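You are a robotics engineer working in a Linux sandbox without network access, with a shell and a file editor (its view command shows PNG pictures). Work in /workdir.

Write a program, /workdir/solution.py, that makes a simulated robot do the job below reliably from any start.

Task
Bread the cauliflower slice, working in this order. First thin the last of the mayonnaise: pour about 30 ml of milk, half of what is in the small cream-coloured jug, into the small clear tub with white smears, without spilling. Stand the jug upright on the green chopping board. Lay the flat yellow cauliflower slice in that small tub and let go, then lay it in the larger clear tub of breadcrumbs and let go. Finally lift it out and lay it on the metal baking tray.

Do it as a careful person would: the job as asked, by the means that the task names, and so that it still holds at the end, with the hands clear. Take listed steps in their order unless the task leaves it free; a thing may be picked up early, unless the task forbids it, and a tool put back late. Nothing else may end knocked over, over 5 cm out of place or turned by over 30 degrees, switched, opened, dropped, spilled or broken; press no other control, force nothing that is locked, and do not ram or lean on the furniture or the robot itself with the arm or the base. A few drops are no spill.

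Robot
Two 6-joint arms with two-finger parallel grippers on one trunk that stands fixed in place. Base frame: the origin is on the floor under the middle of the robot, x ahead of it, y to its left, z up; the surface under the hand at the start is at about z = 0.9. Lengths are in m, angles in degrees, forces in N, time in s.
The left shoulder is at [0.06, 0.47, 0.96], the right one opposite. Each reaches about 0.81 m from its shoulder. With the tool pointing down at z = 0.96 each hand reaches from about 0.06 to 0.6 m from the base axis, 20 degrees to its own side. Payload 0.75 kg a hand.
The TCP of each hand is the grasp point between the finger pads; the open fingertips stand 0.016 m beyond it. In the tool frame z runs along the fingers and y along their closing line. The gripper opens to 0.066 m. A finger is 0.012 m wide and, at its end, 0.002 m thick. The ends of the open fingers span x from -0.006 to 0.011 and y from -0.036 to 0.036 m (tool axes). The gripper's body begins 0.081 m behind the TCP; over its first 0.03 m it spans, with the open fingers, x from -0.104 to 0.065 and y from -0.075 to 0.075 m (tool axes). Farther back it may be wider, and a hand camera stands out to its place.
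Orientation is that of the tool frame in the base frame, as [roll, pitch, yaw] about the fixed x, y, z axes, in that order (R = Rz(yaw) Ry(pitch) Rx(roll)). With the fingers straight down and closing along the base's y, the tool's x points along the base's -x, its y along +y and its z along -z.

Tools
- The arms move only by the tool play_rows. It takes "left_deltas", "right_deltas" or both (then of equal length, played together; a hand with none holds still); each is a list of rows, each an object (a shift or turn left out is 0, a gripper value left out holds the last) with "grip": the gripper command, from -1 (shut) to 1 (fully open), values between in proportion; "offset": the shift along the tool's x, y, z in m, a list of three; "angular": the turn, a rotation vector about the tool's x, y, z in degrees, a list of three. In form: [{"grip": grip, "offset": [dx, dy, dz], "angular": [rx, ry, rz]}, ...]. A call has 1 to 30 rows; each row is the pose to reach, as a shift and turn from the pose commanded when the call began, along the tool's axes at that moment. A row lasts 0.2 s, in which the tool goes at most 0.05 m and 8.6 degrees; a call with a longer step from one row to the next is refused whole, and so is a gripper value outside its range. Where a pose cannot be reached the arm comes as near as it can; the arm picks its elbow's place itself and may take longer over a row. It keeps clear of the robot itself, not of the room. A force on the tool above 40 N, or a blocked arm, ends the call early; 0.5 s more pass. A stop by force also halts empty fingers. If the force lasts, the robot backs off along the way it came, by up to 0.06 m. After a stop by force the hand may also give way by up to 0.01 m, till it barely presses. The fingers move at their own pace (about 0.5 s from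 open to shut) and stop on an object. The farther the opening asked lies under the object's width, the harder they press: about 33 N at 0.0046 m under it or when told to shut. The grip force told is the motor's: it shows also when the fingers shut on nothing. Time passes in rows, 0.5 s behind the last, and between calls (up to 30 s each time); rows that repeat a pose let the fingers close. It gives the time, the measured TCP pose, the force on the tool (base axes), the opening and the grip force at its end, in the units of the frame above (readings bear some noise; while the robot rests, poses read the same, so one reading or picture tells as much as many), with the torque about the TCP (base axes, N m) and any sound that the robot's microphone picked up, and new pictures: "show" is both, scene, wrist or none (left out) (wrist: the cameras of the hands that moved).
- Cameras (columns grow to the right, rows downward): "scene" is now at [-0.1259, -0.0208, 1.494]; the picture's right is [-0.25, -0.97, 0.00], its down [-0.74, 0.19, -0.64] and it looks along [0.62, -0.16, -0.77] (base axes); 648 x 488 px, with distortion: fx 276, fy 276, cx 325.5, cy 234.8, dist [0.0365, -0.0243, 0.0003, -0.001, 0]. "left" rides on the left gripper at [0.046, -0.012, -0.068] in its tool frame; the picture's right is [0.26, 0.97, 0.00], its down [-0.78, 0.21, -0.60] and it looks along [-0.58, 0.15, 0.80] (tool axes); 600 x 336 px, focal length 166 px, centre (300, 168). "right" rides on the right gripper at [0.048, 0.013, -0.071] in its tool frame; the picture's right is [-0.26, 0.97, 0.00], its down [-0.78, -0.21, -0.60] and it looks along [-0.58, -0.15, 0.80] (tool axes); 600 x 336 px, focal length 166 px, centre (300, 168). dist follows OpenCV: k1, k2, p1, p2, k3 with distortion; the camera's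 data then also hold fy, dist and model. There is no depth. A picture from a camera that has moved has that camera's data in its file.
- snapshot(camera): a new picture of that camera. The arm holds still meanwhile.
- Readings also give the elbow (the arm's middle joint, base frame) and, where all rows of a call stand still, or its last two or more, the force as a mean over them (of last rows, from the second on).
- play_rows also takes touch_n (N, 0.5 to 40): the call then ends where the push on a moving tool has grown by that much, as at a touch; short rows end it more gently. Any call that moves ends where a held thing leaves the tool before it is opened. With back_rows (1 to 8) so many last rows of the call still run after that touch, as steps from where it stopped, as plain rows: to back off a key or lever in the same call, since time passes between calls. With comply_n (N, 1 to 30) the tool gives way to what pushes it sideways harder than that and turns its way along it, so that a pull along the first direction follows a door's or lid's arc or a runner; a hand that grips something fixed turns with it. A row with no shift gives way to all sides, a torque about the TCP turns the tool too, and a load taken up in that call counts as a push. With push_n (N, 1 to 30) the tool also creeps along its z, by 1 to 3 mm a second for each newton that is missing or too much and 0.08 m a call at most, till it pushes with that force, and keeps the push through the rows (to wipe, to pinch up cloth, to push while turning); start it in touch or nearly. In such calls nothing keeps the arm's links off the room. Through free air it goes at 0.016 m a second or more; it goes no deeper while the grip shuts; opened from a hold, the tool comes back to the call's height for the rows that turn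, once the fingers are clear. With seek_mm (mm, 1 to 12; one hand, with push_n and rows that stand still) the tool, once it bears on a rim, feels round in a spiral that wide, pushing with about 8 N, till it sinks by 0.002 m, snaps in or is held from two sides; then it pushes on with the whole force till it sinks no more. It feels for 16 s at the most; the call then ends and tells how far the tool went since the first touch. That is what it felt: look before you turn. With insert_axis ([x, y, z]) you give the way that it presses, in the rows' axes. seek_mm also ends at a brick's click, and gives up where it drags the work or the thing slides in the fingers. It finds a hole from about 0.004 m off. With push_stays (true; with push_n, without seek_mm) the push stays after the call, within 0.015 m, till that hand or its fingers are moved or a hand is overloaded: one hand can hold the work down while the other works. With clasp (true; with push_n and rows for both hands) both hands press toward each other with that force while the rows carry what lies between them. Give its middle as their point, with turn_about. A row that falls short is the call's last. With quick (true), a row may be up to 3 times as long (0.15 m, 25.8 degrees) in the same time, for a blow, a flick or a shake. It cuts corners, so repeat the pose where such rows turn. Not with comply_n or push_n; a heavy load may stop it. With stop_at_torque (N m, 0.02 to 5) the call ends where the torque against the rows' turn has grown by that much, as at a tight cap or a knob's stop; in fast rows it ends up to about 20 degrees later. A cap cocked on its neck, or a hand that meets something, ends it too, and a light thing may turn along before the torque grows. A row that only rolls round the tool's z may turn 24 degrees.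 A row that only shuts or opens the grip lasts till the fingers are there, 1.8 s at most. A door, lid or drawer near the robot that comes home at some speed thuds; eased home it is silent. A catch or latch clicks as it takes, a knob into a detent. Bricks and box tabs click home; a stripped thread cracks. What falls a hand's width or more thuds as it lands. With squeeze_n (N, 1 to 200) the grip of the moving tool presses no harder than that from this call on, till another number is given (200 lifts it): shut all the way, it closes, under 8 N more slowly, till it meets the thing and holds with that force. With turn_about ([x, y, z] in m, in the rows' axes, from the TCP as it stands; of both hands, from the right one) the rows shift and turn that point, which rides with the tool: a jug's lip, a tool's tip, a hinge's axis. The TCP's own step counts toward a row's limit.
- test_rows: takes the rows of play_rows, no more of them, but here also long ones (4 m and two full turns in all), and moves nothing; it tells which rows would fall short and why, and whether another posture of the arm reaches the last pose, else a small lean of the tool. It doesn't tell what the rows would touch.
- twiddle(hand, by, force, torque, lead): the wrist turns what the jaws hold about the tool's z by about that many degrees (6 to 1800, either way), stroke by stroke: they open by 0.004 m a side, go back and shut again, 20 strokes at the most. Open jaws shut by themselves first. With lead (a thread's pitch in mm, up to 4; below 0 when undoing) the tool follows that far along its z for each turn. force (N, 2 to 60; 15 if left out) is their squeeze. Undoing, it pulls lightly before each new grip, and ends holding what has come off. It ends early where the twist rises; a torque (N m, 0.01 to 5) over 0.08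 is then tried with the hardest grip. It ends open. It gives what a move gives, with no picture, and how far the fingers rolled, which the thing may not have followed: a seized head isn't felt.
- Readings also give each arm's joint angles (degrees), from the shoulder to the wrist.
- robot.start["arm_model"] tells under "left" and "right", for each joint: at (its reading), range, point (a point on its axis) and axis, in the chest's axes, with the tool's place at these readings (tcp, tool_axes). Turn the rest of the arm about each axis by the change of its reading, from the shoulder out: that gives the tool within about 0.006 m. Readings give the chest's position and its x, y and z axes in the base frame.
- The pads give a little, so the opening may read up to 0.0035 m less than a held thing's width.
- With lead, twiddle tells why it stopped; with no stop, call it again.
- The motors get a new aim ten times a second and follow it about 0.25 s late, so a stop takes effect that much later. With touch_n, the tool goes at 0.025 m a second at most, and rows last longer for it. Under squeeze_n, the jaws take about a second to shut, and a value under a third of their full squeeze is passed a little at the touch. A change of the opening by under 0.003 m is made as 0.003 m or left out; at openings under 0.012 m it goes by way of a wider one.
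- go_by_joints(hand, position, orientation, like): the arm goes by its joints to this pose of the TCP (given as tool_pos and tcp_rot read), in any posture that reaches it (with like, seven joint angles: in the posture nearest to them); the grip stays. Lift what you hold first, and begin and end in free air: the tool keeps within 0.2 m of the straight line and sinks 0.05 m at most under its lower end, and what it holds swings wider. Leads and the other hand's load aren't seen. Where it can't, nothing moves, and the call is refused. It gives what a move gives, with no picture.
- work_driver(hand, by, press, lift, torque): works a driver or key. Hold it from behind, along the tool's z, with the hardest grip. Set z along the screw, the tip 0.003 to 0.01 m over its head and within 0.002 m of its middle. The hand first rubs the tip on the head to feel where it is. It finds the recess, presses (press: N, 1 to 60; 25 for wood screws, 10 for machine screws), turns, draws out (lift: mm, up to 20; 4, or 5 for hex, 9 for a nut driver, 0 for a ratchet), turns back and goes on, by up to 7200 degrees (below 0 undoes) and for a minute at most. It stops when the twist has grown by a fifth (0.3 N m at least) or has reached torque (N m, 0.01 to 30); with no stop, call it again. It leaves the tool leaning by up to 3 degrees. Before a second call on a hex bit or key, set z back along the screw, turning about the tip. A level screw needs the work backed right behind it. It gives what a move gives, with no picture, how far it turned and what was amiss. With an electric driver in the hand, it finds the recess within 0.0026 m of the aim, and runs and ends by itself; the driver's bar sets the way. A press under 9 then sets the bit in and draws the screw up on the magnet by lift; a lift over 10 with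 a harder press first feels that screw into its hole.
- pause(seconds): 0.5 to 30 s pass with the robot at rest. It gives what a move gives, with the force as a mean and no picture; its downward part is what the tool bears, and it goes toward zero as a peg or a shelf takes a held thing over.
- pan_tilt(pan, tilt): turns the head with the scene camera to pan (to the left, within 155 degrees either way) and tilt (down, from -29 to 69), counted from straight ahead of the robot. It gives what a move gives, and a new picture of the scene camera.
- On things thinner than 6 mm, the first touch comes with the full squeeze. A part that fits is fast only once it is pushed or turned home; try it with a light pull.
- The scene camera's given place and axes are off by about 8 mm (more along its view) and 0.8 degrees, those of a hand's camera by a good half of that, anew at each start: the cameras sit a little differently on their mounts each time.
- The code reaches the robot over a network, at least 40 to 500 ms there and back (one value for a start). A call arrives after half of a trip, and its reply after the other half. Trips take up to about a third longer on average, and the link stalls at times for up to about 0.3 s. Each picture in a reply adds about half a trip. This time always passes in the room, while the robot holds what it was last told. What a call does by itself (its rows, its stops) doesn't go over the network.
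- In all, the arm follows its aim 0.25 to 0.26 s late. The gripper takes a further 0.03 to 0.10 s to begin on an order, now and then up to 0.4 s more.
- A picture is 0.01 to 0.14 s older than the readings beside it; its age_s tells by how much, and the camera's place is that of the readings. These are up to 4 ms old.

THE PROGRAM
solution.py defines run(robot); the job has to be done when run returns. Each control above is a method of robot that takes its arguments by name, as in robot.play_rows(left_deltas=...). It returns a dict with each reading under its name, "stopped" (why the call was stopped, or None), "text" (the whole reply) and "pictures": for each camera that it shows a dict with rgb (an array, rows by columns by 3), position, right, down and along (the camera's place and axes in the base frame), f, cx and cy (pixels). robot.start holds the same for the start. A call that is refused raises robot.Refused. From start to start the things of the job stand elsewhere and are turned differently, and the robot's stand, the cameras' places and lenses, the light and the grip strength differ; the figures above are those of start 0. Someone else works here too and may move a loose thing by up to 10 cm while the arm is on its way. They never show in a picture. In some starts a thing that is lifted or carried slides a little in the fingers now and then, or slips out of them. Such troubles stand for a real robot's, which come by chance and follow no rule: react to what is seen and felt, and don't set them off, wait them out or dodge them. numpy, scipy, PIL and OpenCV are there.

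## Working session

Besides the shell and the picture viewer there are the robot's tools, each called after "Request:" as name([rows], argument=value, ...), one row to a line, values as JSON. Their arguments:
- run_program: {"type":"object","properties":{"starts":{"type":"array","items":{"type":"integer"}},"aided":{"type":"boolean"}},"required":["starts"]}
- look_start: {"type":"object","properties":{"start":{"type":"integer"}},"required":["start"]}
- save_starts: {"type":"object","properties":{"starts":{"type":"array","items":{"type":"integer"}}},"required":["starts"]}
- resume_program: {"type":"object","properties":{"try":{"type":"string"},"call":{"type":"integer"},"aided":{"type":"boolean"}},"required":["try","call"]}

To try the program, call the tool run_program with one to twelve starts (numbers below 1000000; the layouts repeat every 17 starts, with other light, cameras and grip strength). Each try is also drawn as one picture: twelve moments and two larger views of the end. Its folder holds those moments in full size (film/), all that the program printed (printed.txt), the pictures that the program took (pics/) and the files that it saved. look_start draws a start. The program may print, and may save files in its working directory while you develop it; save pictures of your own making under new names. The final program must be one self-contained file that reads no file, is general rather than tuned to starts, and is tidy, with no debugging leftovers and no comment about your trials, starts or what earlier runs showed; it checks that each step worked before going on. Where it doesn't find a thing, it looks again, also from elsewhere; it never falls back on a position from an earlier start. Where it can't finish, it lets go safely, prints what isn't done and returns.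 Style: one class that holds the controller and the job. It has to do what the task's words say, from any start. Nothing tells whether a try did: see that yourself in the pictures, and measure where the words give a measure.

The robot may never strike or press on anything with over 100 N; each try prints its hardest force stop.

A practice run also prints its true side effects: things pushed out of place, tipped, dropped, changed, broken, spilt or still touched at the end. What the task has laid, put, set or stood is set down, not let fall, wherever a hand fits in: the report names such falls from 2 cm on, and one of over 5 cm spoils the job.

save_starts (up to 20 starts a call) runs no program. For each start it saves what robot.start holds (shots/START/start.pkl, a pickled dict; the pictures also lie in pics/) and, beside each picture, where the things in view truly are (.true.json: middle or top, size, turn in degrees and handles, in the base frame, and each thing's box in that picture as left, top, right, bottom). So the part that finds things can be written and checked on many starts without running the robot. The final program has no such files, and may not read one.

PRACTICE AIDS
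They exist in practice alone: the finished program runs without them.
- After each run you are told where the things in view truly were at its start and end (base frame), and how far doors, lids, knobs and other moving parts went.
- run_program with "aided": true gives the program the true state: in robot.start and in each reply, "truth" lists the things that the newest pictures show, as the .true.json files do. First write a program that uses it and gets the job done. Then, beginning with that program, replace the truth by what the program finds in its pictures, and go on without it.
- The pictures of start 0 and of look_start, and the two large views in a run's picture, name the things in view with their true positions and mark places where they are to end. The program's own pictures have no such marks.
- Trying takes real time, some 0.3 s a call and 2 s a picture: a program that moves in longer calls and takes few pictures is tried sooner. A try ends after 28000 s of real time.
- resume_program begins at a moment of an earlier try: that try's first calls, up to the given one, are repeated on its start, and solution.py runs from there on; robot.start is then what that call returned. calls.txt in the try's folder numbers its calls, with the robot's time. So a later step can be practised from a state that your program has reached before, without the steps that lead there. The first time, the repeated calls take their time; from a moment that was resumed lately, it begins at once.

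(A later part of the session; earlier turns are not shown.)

View /workdir/runs/025_start52/film.png

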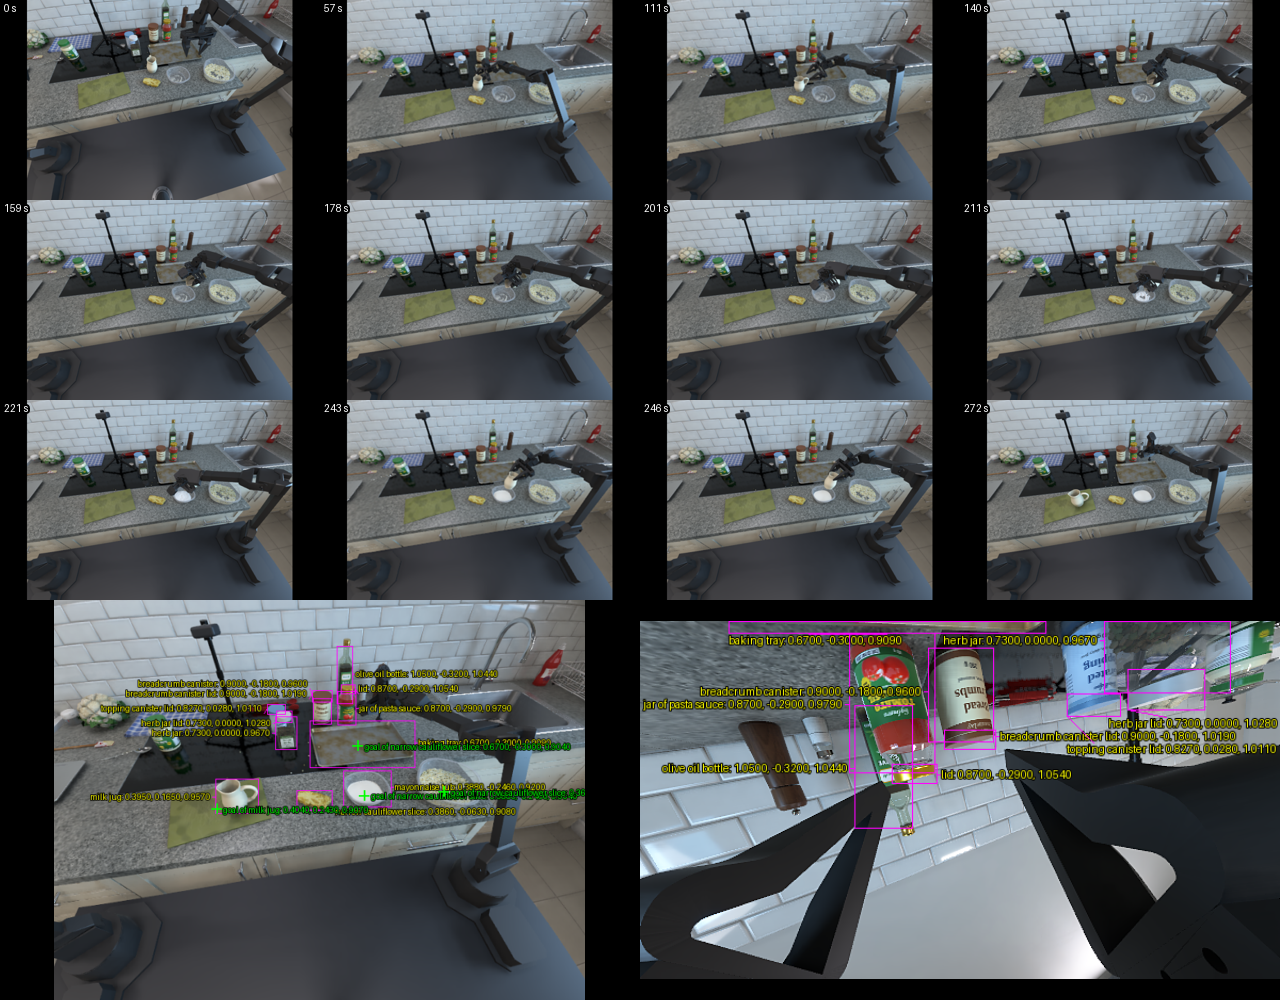

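```bash
cd /workdir && for s in 43 47 48; do echo "=== $s"; grep -vE "  it|calib|see small|settled" runs/025_start$s/log.txt | cut -c1-150 | grep -vE "TRUE (narrow|crumb|baking|chopping)"; done
```

```text
=== 43
      TRUE milk jug [0.518, -0.14, 0.95] 0.0 0 [0.9, 1.0]
      TRUE mayonnaise tub [0.424, -0.279, 0.92] 173.0 0 [0.9, 0.94]
4.8 see tray [ 0.685 -0.361 91.318] 0.8
23.5 ==== STEP 1
   calls 9
23.5 see jug [  0.504  -0.136 182.542] 0.89
43.1 see jug [ 0.504 -0.136  0.268] 0.86
56.1 jug [ 0.5037 -0.1368 -0.1343 -0.0011] 0.73
58.8 jug [ 0.5047 -0.137   1.1856  0.0017] 0.68
64.9 at [ 2.5 -0.3  0.2] [  18.   42.   66. -112.  -63.   67.]
66.7 grip 0.011
      TRUE milk jug [0.516, -0.156, 0.959] -31.0 7 [0.902, 1.017]
      TRUE milk jug [0.504, -0.161, 0.96] -66.0 7 [0.901, 1.018]
      TRUE milk jug [0.495, -0.161, 0.959] -87.0 7 [0.901, 1.016]
      TRUE milk jug [0.501, -0.161, 0.963] -87.0 11 [0.902, 1.024]
      TRUE milk jug [0.503, -0.163, 0.954] -85.0 8 [0.896, 1.012]
88.9 jug down [ 3.5 -3.2  6.1] [ 42.  15. 112.  75. -34. -69.]
      TRUE milk jug [0.501, -0.163, 0.951] -81.0 1 [0.899, 1.003]
      TRUE mayonnaise tub [0.424, -0.278, 0.921] 173.0 1 [0.899, 0.943]
      TRUE milk jug [0.502, -0.164, 0.95] -79.0 0 [0.9, 1.0]
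      TRUE mayonnaise tub [0.424, -0.277, 0.92] 174.0 0 [0.9, 0.94]
108.6 see jug [  0.502  -0.143 -79.316] 0.8
117.7 jug [  0.5019  -0.1421 -79.3093   0.0001] 0.81
119.9 jug [  0.5021  -0.1429 -79.8695   0.0013] 0.65
125.8 at [ 1.7  0.5 -0.5] [  19.   26.   90.   72.   62. -107.]
127.6 grip 0.0592
      TRUE milk jug [0.504, -0.163, 0.996] -77.0 1 [0.945, 1.046]
130.6 held [ -3.3   1.1 -22.5] [ 0.5 -1.7  2. ] 0.73
      TRUE milk jug [0.456, -0.341, 1.003] -63.0 0 [0.953, 1.054]
      TRUE milk jug [0.471, -0.348, 0.987] -60.0 17 [0.919, 1.054]
      TRUE mayonnaise tub [0.426, -0.288, 0.937] 179.0 21 [0.882, 0.992]
143.3 held [ 2.1 -2.2 -5.9] [ 0.   2.4 -0.9] 0.49
143.3 held [-7.7 -3.5 -9.9] [ 5.7 14.8 -2.9] 0.52
143.3 floor 49.8 1.259 1.29
      TRUE milk jug [0.47, -0.347, 0.983] -60.0 16 [0.916, 1.05]
      TRUE mayonnaise tub [0.43, -0.292, 0.943] -180.0 28 [0.877, 1.009]
      TRUE mayonnaise tub [0.431, -0.293, 0.944] -179.0 29 [0.876, 1.013]
      TRUE milk jug [0.453, -0.328, 0.997] -64.0 15 [0.932, 1.063]
      TRUE mayonnaise tub [0.42, -0.28, 0.92] 180.0 0 [0.9, 0.94]
154.2 MISHAP the small tub is not where it was
154.2 held [2.4 1.1 0.1] [ 0.6  6.8 -3.6] 0.51
      TRUE milk jug [0.448, -0.33, 0.999] -64.0 15 [0.935, 1.064]
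      TRUE milk jug [0.467, -0.355, 0.987] -62.0 19 [0.917, 1.057]
      TRUE mayonnaise tub [0.421, -0.295, 0.94] -171.0 25 [0.882, 0.998]
164.4 held [-4.1 -3.7 -7.8] [ 0.  -2.7  1.4] 0.47
164.4 held [  7.2  -4.9 -10. ] [-0.7  7.5 -6.6] 0.52
      TRUE mayonnaise tub [0.421, -0.295, 0.939] -171.0 24 [0.882, 0.997]
164.4 floor 49.7 1.223 1.31
      TRUE milk jug [0.466, -0.35, 0.988] -61.0 17 [0.92, 1.055]
      TRUE mayonnaise tub [0.418, -0.293, 0.936] -171.0 19 [0.886, 0.985]
      TRUE mayonnaise tub [0.417, -0.293, 0.935] -170.0 18 [0.887, 0.982]
      TRUE milk jug [0.448, -0.328, 0.999] -65.0 18 [0.931, 1.067]
      TRUE mayonnaise tub [0.413, -0.285, 0.92] -170.0 0 [0.9, 0.94]
175.3 MISHAP the small tub is not where it was
175.3 held [-2.7 -1.4  3.1] [3.2 7.  0.4] 0.51
      TRUE milk jug [0.441, -0.334, 0.999] -65.0 18 [0.931, 1.067]
      TRUE milk jug [0.458, -0.36, 0.986] -63.0 19 [0.916, 1.055]
      TRUE mayonnaise tub [0.414, -0.302, 0.941] -161.0 28 [0.885, 0.997]
185.4 held [-5.9 -3.  -5.6] [ 1.1  0.1 -2.7] 0.51
185.4 floor 49.9 1.186 1.2
      TRUE mayonnaise tub [0.413, -0.302, 0.94] -160.0 27 [0.885, 0.995]
      TRUE mayonnaise tub [0.412, -0.301, 0.94] -159.0 26 [0.886, 0.994]
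      TRUE milk jug [0.44, -0.329, 0.998] -65.0 22 [0.927, 1.07]
      TRUE mayonnaise tub [0.406, -0.29, 0.92] -159.0 0 [0.9, 0.94]
195.8 MISHAP the small tub is not where it was
195.8 ==== STEP 2
   calls 81
195.8 see board [0.485 0.163 2.311] 0.81
195.8 see slice [  0.285  -0.081 155.735] 0.82
195.8 stand [  0.417   0.12  -95.194] 0.087
      TRUE milk jug [0.404, 0.087, 0.984] -96.0 18 [0.916, 1.053]
208.5 held [-3.  -0.4  4.9] [-2.9  7.5 -3.3] 0.44
208.5 held [ 3.4  1.7 -9.8] [-4.5 20.  -2.1] 0.47
208.5 held [-8.6  4.2  4.5] [-6.8  3.3  6.5] 0.44
208.5 see board [0.486 0.163 3.069] 0.62
      TRUE milk jug [0.417, 0.108, 0.958] -97.0 12 [0.895, 1.021]
      TRUE milk jug [0.417, 0.108, 0.958] -98.0 11 [0.896, 1.02]
      TRUE milk jug [0.417, 0.108, 0.958] -98.0 10 [0.896, 1.019]
      TRUE milk jug [0.417, 0.109, 0.958] -99.0 9 [0.898, 1.018]
222.5 jug down [-0.6  2.8 21.3] [ 55.  36.  69.  58.  19. -66.]
      TRUE milk jug [0.42, 0.115, 0.957] -102.0 0 [0.907, 1.007]
231.7 see board [0.486 0.162 2.494] 0.74
231.7 see jug [   0.434    0.139 -100.837] 0.85
231.7 ==== STEP 3
   calls 101
=== 47
      TRUE milk jug [0.518, -0.04, 0.95] 0.0 0 [0.9, 1.0]
      TRUE mayonnaise tub [0.405, -0.182, 0.92] -4.0 0 [0.9, 0.94]
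4.8 see tray [ 0.669 -0.251 90.721] 0.76
23.9 ==== STEP 1
   calls 9
23.9 see jug [  0.5   -0.04 183.46] 0.88
34.5 see jug [ 0.501 -0.038  0.136] 0.77
34.5 MISHAP a place that the arm needs is out of its reach
34.5 see jug [  0.502  -0.039 184.754] 0.87
44.9 see jug [ 0.5   -0.039 -0.197] 0.81
44.9 MISHAP a place that the arm needs is out of its reach
44.9 see jug [ 0.502 -0.039 -0.273] 0.87
61.0 see jug [ 0.5   -0.04   0.008] 0.83
71.6 jug [ 0.4997 -0.0395  0.5973  0.002 ] 0.73
73.3 jug [ 0.4996 -0.0394  0.9675  0.001 ] 0.73
80.5 at [1.  0.1 0.2] [  28.   50.   53. -114.  -59.   80.]
      TRUE milk jug [0.519, -0.04, 0.951] -2.0 2 [0.899, 1.003]
82.1 grip 0.0109
      TRUE milk jug [0.514, -0.054, 0.961] -30.0 4 [0.907, 1.015]
      TRUE milk jug [0.502, -0.061, 0.958] -66.0 13 [0.894, 1.021]
      TRUE milk jug [0.495, -0.061, 0.958] -87.0 13 [0.894, 1.022]
      TRUE milk jug [0.5, -0.061, 0.959] -86.0 17 [0.892, 1.026]
      TRUE milk jug [0.5, -0.061, 0.963] -86.0 17 [0.897, 1.03]
      TRUE milk jug [0.502, -0.063, 0.957] -84.0 16 [0.893, 1.022]
103.8 jug down [ 4.5 -3.3 11.1] [ 52.  25.  95.  92. -44. -80.]
      TRUE milk jug [0.501, -0.064, 0.957] -70.0 11 [0.895, 1.019]
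      TRUE milk jug [0.498, -0.073, 0.95] -72.0 0 [0.9, 1.0]
122.0 see jug [  0.492  -0.055 -72.629] 0.79
131.1 jug [  0.4917  -0.0569 -73.211    0.002 ] 0.78
132.8 jug [  0.4918  -0.0566 -73.4848   0.0012] 0.65
144.1 at [ 1.1 -0.2  0.2] [ 28.  34.  77.  70.  59. -97.]
145.7 grip 0.0591
      TRUE milk jug [0.5, -0.073, 1.013] -72.0 2 [0.961, 1.064]
148.3 held [-1.1  0.6 -1. ] [-0.1  0.6  1.5] 0.68
      TRUE milk jug [0.436, -0.244, 1.021] -64.0 3 [0.968, 1.074]
      TRUE milk jug [0.445, -0.262, 1.013] -61.0 30 [0.94, 1.086]
      TRUE milk jug [0.445, -0.262, 1.013] -61.0 29 [0.94, 1.086]
159.4 held [ 2.6  0.1 -3.3] [ 2.9 15.  -4.3] 0.62
159.4 floor 49.8 1.25 1.21
      TRUE milk jug [0.446, -0.261, 1.009] -61.0 32 [0.935, 1.083]
      TRUE milk jug [0.446, -0.26, 1.006] -60.0 31 [0.932, 1.08]
163.5 floor 56.2 1.249 1.21
165.4 floor 57.0 1.249 1.21
      TRUE milk jug [0.445, -0.261, 1.008] -60.0 32 [0.934, 1.082]
167.4 floor 58.1 1.248 1.21
      TRUE milk jug [0.445, -0.261, 1.005] -60.0 34 [0.931, 1.08]
      TRUE mayonnaise tub [0.405, -0.182, 0.921] -4.0 1 [0.899, 0.943]
169.7 floor 59.7 1.312 1.28
169.7 first drop 58.9 fill 109 last 66.7
      TRUE milk jug [0.445, -0.261, 1.004] -60.0 35 [0.929, 1.079]
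      TRUE mayonnaise tub [0.405, -0.183, 0.923] -4.0 4 [0.897, 0.95]
171.8 floor 60.7 1.329 1.3
      TRUE milk jug [0.445, -0.26, 1.004] -60.0 36 [0.929, 1.079]
      TRUE mayonnaise tub [0.405, -0.183, 0.923] -4.0 3 [0.897, 0.948]
      TRUE mayonnaise tub [0.405, -0.183, 0.922] -4.0 2 [0.898, 0.945]
173.9 floor 62.2 1.331 1.3
      TRUE milk jug [0.445, -0.26, 1.005] -60.0 37 [0.93, 1.081]
      TRUE mayonnaise tub [0.404, -0.182, 0.92] -3.0 0 [0.9, 0.94]
176.0 floor 63.1 1.245 1.2
      TRUE milk jug [0.446, -0.259, 1.006] -60.0 38 [0.93, 1.082]
178.2 floor 64.4 1.245 1.2
      TRUE milk jug [0.446, -0.259, 1.003] -60.0 39 [0.928, 1.079]
      TRUE mayonnaise tub [0.405, -0.183, 0.921] -4.0 2 [0.899, 0.944]
180.3 floor 65.7 1.315 1.28
      TRUE milk jug [0.445, -0.261, 1.002] -60.0 40 [0.926, 1.078]
      TRUE mayonnaise tub [0.406, -0.183, 0.924] -6.0 5 [0.896, 0.953]
182.1 floor 66.7 1.331 1.3
      TRUE milk jug [0.445, -0.261, 1.001] -59.0 41 [0.925, 1.077]
      TRUE mayonnaise tub [0.407, -0.183, 0.926] -6.0 6 [0.895, 0.957]
186.0 end tilt 66.9
      TRUE milk jug [0.446, -0.262, 1.005] -60.0 29 [0.932, 1.078]
      TRUE mayonnaise tub [0.405, -0.177, 0.92] -7.0 0 [0.9, 0.94]
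      TRUE milk jug [0.433, -0.234, 1.013] -61.0 26 [0.94, 1.086]
193.9 MISHAP the milk doesn't cover the tub's floor
193.9 ==== STEP 2
   calls 105
193.9 see board [0.356 0.31  3.313] 0.94
193.9 see slice [ 0.39  -0.007 78.388] 0.74
193.9 stand [  0.27    0.244 -80.344] 0.057
      TRUE milk jug [0.273, 0.168, 0.998] -76.0 19 [0.93, 1.066]
      TRUE milk jug [0.265, 0.195, 0.998] -77.0 18 [0.93, 1.066]
206.1 held [ 4.   0.7 -3.6] [-0.   9.6 -4.3] 0.44
206.1 held [  3.4  -1.7 -11. ] [ 0.7 -4.4 -3. ] 0.47
206.1 held [ 9.  -9.4  4. ] [ 3.6 12.7 -0.8] 0.49
206.1 see board [0.355 0.31  3.5  ] 0.66
      TRUE milk jug [0.273, 0.225, 0.96] -77.0 19 [0.892, 1.028]
      TRUE milk jug [0.273, 0.227, 0.965] -77.0 19 [0.896, 1.034]
      TRUE milk jug [0.272, 0.225, 0.957] -77.0 19 [0.889, 1.025]
      TRUE milk jug [0.273, 0.225, 0.957] -77.0 18 [0.889, 1.025]
      TRUE milk jug [0.273, 0.225, 0.96] -77.0 18 [0.892, 1.028]
      TRUE milk jug [0.272, 0.225, 0.957] -78.0 18 [0.89, 1.024]
214.7 jug down [-0.4  0.3 13.7] [ 71.  49.  45.  35.  24. -38.]
      TRUE milk jug [0.275, 0.245, 0.957] -76.0 0 [0.907, 1.007]
223.4 see board [0.356 0.31  3.497] 0.82
223.4 see jug [  0.277   0.268 -76.014] 0.85
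223.4 ==== STEP 3
   calls 123
=== 48
      TRUE milk jug [0.518, -0.04, 0.95] 0.0 0 [0.9, 1.0]
      TRUE mayonnaise tub [0.42, -0.17, 0.92] -90.0 0 [0.9, 0.94]
5.0 see tray [ 0.696 -0.253 92.871] 0.77
23.0 ==== STEP 1
   calls 9
23.0 see jug [  0.5    -0.034 177.161] 0.86
32.8 see jug [ 0.493 -0.035  0.739] 0.83
32.8 MISHAP a place that the arm needs is out of its reach
32.8 see jug [  0.495  -0.035 177.849] 0.88
44.1 see jug [ 0.493 -0.035  0.712] 0.8
44.1 MISHAP a place that the arm needs is out of its reach
44.1 see jug [  0.496  -0.035 182.06 ] 0.88
52.7 see jug [ 0.493 -0.035  1.097] 0.83
52.7 MISHAP a place that the arm needs is out of its reach
52.7 ==== STEP 2
   calls 24
60.0 see board [0.451 0.236 9.179] 0.8
60.0 see jug [  0.495  -0.036 183.044] 0.88
60.0 see jug [  0.495  -0.036 183.844] 0.88
66.4 see jug [ 0.493 -0.035  0.64 ] 0.82
66.4 MISHAP a place that the arm needs is out of its reach
73.9 see board [0.45  0.236 9.153] 0.8
73.9 see jug [  0.495  -0.036 184.615] 0.88
73.9 see jug [  0.495  -0.035 181.133] 0.88
80.6 see jug [ 0.492 -0.035  0.629] 0.82
80.6 MISHAP a place that the arm needs is out of its reach
87.1 see board [0.449 0.235 9.099] 0.81
87.1 see jug [  0.495  -0.036 180.685] 0.88
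87.1 see jug [  0.495  -0.036 184.81 ] 0.88
93.9 see jug [ 0.492 -0.035  0.745] 0.83
93.9 MISHAP a place that the arm needs is out of its reach
93.9 ==== STEP 3
   calls 48
```

```bash
cd /workdir && for s in 59 41; do echo "=== $s"; grep -vE "  it|calib|see small|settled" runs/025_start$s/log.txt | cut -c1-150 | grep -vE "TRUE (narrow|crumb|baking|chopping)" | awk 'NR<=42 || (NR%8==0) || /held|MISHAP|down|grip/' | head -90; done
```

```text
=== 59
      TRUE milk jug [0.568, -0.09, 0.95] 0.0 0 [0.9, 1.0]
      TRUE mayonnaise tub [0.496, -0.221, 0.92] -180.0 0 [0.9, 0.94]
4.7 see tray [ 0.71  -0.296 89.49 ] 0.73
22.6 ==== STEP 1
   calls 9
22.6 see jug [  0.551  -0.087 187.318] 0.89
41.8 see jug [ 0.553 -0.086  0.481] 0.83
53.4 jug [ 0.5535 -0.0853  0.3652  0.0013] 0.74
55.5 jug [ 0.5533 -0.0856  1.3896  0.0009] 0.74
61.7 at [ 3.2 -1.6 -1.2] [  22.   56.   41. -117.  -59.   87.]
      TRUE milk jug [0.57, -0.091, 0.951] -3.0 1 [0.9, 1.001]
63.4 grip 0.0112
      TRUE milk jug [0.565, -0.105, 0.958] -35.0 8 [0.899, 1.017]
      TRUE milk jug [0.552, -0.11, 0.959] -70.0 8 [0.9, 1.018]
      TRUE milk jug [0.544, -0.11, 0.959] -91.0 8 [0.9, 1.018]
      TRUE milk jug [0.549, -0.11, 0.961] -91.0 13 [0.898, 1.024]
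      TRUE milk jug [0.549, -0.11, 0.967] -91.0 13 [0.905, 1.03]
      TRUE milk jug [0.552, -0.113, 0.956] -89.0 13 [0.895, 1.017]
85.8 jug down [ 3.3 -3.9  7.2] [ 45.  28.  91.  88. -39. -76.]
      TRUE milk jug [0.55, -0.113, 0.954] -79.0 6 [0.897, 1.011]
      TRUE mayonnaise tub [0.495, -0.219, 0.924] -180.0 5 [0.896, 0.953]
      TRUE milk jug [0.549, -0.118, 0.95] -77.0 0 [0.9, 1.0]
      TRUE mayonnaise tub [0.493, -0.216, 0.92] -178.0 0 [0.9, 0.94]
104.2 see jug [  0.551  -0.094 -76.707] 0.78
111.9 jug [  0.5504  -0.0966 -77.8237   0.0017] 0.8
113.8 jug [  0.551   -0.0966 -78.2599   0.0015] 0.61
127.9 at [ 2.4  0.  -0.3] [ 22.  39.  68.  66.  64. -91.]
129.6 grip 0.0598
      TRUE milk jug [0.55, -0.116, 1.014] -78.0 3 [0.961, 1.067]
132.3 held [-1.   0.2 -1. ] [ 1.   2.5 -3.1] 0.7
      TRUE milk jug [0.522, -0.277, 1.019] -65.0 4 [0.964, 1.073]
      TRUE milk jug [0.535, -0.297, 1.01] -59.0 31 [0.938, 1.083]
143.6 held [ 2.8  0.2 -4.4] [ 2.6 13.8 -1.8] 0.62
143.6 floor 49.8 1.259 1.25
      TRUE milk jug [0.534, -0.297, 1.009] -59.0 35 [0.935, 1.083]
148.3 floor 55.7 1.258 1.25
150.8 floor 57.0 1.258 1.25
      TRUE milk jug [0.535, -0.297, 1.012] -59.0 36 [0.938, 1.087]
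153.0 floor 58.4 1.257 1.25
      TRUE milk jug [0.534, -0.298, 1.01] -58.0 37 [0.935, 1.084]
155.3 floor 59.5 1.258 1.25
      TRUE milk jug [0.532, -0.296, 1.009] -58.0 38 [0.934, 1.084]
      TRUE milk jug [0.532, -0.296, 1.006] -58.0 42 [0.93, 1.082]
      TRUE milk jug [0.534, -0.293, 1.007] -58.0 46 [0.931, 1.084]
      TRUE milk jug [0.533, -0.29, 1.008] -57.0 51 [0.932, 1.085]
      TRUE milk jug [0.533, -0.285, 1.004] -57.0 56 [0.927, 1.08]
      TRUE milk jug [0.53, -0.285, 1.002] -54.0 61 [0.926, 1.078]
      TRUE milk jug [0.526, -0.281, 1.0] -51.0 66 [0.925, 1.076]
224.0 MISHAP no milk comes out of the jug
225.1 held [ 1.5 -0.4 -5.1] [ 4.9 19.2  2.4] 0.7
      TRUE milk jug [0.532, -0.296, 1.009] -59.0 26 [0.938, 1.081]
234.4 held [ 5.7  0.6 -7.7] [-0.6  6.6 -4.5] 0.51
      TRUE milk jug [0.534, -0.297, 1.011] -59.0 34 [0.937, 1.085]
250.2 floor 61.9 1.255 1.24
259.9 floor 66.7 1.253 1.24
268.8 floor 71.9 1.249 1.24
278.9 floor 76.6 1.247 1.24
      TRUE milk jug [0.529, -0.285, 1.003] -54.0 59 [0.926, 1.079]
      TRUE milk jug [0.528, -0.28, 1.004] -53.0 64 [0.928, 1.079]
314.0 MISHAP no milk comes out of the jug
314.0 held [-5.7 -0.1 -4.5] [ 4.4 10.1  8.1] 0.57
      TRUE milk jug [0.536, -0.297, 1.01] -59.0 26 [0.939, 1.082]
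323.1 held [ 2.8  0.8 -2. ] [ 2.3 16.1 -4. ] 0.54
      TRUE milk jug [0.533, -0.296, 1.009] -58.0 34 [0.935, 1.082]
      TRUE milk jug [0.533, -0.295, 1.005] -58.0 39 [0.93, 1.08]
      TRUE milk jug [0.533, -0.293, 1.005] -57.0 44 [0.929, 1.081]
      TRUE milk jug [0.531, -0.292, 1.005] -57.0 49 [0.928, 1.082]
370.8 floor 77.8 1.247 1.24
380.9 floor 82.6 1.246 1.23
390.8 floor 87.7 1.246 1.23
404.1 MISHAP no milk comes out of the jug
404.1 see board [ 0.438  0.251 26.393] 0.88
415.1 held [ 3.6  2.2 13.8] [-1.4 11.2  3.8] 0.47
415.1 held [ 3.3  2.1 14.7] [-1.9 11.   3. ] 0.47
415.1 held [ 3.6  3.2 14.2] [-3.5 11.3  1.8] 0.45
      TRUE milk jug [0.393, 0.172, 0.963] -85.0 24 [0.89, 1.035]
421.1 jug down [-0.2  1.  11.2] [ 60.  47.  51.  38.  25. -41.]
=== 41
      TRUE milk jug [0.568, -0.14, 0.95] 0.0 0 [0.9, 1.0]
      TRUE mayonnaise tub [0.376, -0.294, 0.92] 179.0 0 [0.9, 0.94]
4.9 see tray [ 0.721 -0.347 92.315] 0.77
23.6 ==== STEP 1
   calls 9
23.6 see jug [  0.547  -0.138 185.828] 0.9
43.1 see jug [ 0.546 -0.137 -0.02 ] 0.84
54.2 jug [ 0.5455 -0.1369  1.4546 -0.0007] 0.73
56.8 jug [ 0.5454 -0.1367  1.8582 -0.001 ] 0.71
61.6 at [ 1.8  0.7 -1.4] [  15.   52.   47. -113.  -71.   76.]
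      TRUE milk jug [0.569, -0.14, 0.95] -1.0 1 [0.9, 1.001]
63.4 grip 0.0109
      TRUE milk jug [0.563, -0.154, 0.961] -31.0 3 [0.907, 1.015]
      TRUE milk jug [0.553, -0.16, 0.959] -67.0 3 [0.905, 1.013]
      TRUE milk jug [0.545, -0.162, 0.96] -88.0 3 [0.907, 1.014]
      TRUE milk jug [0.551, -0.161, 0.963] -87.0 5 [0.907, 1.019]
      TRUE milk jug [0.552, -0.16, 0.967] -87.0 5 [0.911, 1.022]
      TRUE milk jug [0.553, -0.159, 0.952] -88.0 4 [0.898, 1.006]
86.4 jug down [1.8 0.3 3.3] [ 38.  20. 105.  79. -33. -70.]
      TRUE milk jug [0.556, -0.16, 0.95] -81.0 0 [0.9, 1.0]
106.8 see jug [  0.549  -0.14  -80.523] 0.83
113.8 jug [  0.5482  -0.1393 -80.85    -0.    ] 0.77
116.0 jug [  0.5483  -0.1389 -81.0867   0.0001] 0.69
121.0 at [ 2.4 -0.2 -1.1] [  17.   33.   77.   72.   61. -101.]
122.8 grip 0.0595
      TRUE milk jug [0.557, -0.159, 1.016] -81.0 0 [0.966, 1.067]
125.7 held [-1.5  1.5 -0.7] [ 0.2 -0.6 -1.6] 0.67
      TRUE milk jug [0.558, -0.159, 1.019] -81.0 0 [0.968, 1.069]
      TRUE milk jug [0.408, -0.358, 1.025] -65.0 1 [0.974, 1.075]
      TRUE milk jug [0.416, -0.373, 1.012] -61.0 28 [0.94, 1.084]
      TRUE milk jug [0.417, -0.373, 1.011] -60.0 26 [0.939, 1.082]
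139.3 held [ 5.  -1.8 -0.5] [-1.1  8.  -4.9] 0.56
139.3 floor 49.9 1.224 1.19
      TRUE milk jug [0.416, -0.372, 1.009] -60.0 31 [0.936, 1.083]
144.9 floor 55.5 1.222 1.19
      TRUE milk jug [0.416, -0.374, 1.009] -60.0 33 [0.935, 1.083]
147.7 floor 57.3 1.223 1.19
      TRUE milk jug [0.415, -0.374, 1.008] -60.0 34 [0.933, 1.082]
150.2 floor 58.5 1.222 1.19
      TRUE milk jug [0.415, -0.373, 1.008] -60.0 35 [0.934, 1.083]
152.9 floor 59.3 1.221 1.19
      TRUE milk jug [0.416, -0.372, 1.007] -60.0 36 [0.932, 1.082]
      TRUE milk jug [0.416, -0.373, 1.007] -59.0 40 [0.931, 1.083]
      TRUE milk jug [0.415, -0.371, 1.002] -59.0 45 [0.926, 1.078]
      TRUE milk jug [0.414, -0.369, 1.003] -58.0 49 [0.926, 1.079]
      TRUE milk jug [0.413, -0.365, 1.003] -58.0 54 [0.927, 1.079]
      TRUE milk jug [0.413, -0.363, 1.003] -57.0 57 [0.927, 1.079]
209.9 floor 85.3 1.21 1.18
221.4 floor 89.9 1.205 1.17
233.0 floor 94.9 1.211 1.19
247.7 MISHAP the small tub is not where it was
248.7 held [-5.8  1.3 -2.8] [ 3.6 14.7 -4.4] 0.64
      TRUE milk jug [0.4, -0.346, 1.016] -60.0 27 [0.942, 1.09]
258.2 held [ 0.  -1.4 -0.7] [0.9 0.7 0.4] 0.49
258.2 held [ 6.1  1.2 -9.7] [1.9 6.3 4.9] 0.57
264.3 floor 56.1 1.221 1.2
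      TRUE milk jug [0.415, -0.373, 1.008] -59.0 34 [0.933, 1.083]
      TRUE milk jug [0.415, -0.373, 1.004] -59.0 39 [0.928, 1.079]
      TRUE milk jug [0.414, -0.371, 1.006] -59.0 42 [0.929, 1.082]
      TRUE milk jug [0.414, -0.368, 1.002] -58.0 47 [0.925, 1.078]
      TRUE milk jug [0.413, -0.367, 1.001] -57.0 51 [0.924, 1.078]
      TRUE milk jug [0.411, -0.364, 1.0] -56.0 55 [0.924, 1.077]
      TRUE milk jug [0.41, -0.361, 0.999] -55.0 60 [0.923, 1.075]
      TRUE milk jug [0.408, -0.357, 1.0] -53.0 65 [0.925, 1.075]
357.1 MISHAP the small tub is not where it was
357.1 held [-5.9  0.8 -3. ] [ 4.4 13.8 -5.3] 0.63
367.0 held [ 2.9 -2.3 -3. ] [ 2.   4.1 -3.5] 0.54
      TRUE milk jug [0.414, -0.373, 1.007] -59.0 31 [0.933, 1.081]
      TRUE milk jug [0.413, -0.37, 1.005] -59.0 36 [0.93, 1.08]
      TRUE milk jug [0.413, -0.371, 1.003] -58.0 41 [0.927, 1.078]
404.0 floor 70.7 1.371 1.37
415.1 floor 75.6 1.369 1.36
426.2 floor 80.6 1.358 1.36
437.1 floor 85.4 1.355 1.35
448.0 floor 90.2 1.345 1.34
      TRUE mayonnaise tub [0.368, -0.29, 0.92] -174.0 0 [0.9, 0.94]
468.8 MISHAP the small tub is not where it was
468.8 stand [  0.327   0.2   -85.738] 0.057
483.0 held [ 7.1  0.9 -7.1] [ 1.8 -4.3 -6. ] 0.46
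483.0 held [-7.3  4.1  7.5] [ 2.7  3.1 -4.1] 0.45
483.0 held [-7.5  5.3 19.3] [-7.8 -0.5  3.3] 0.43
      TRUE milk jug [0.34, 0.192, 0.955] -76.0 28 [0.88, 1.031]
489.9 jug down [ 0.   0.9 11.2] [ 63.  43.  58.  47.  20. -51.]
512.5 see jug [   0.946   -0.041 -111.656] 0.59
531.2 MISHAP the jug is nowhere to be seen
542.0 see jug [   0.947   -0.042 -115.962] 0.59
581.4 see jug [   0.654   -0.849 -131.51 ] 0.46
581.4 MISHAP the jug is nowhere to be seen
611.5 see jug [  0.957  -0.074 -14.469] 0.47
621.1 MISHAP the jug is nowhere to be seen
```

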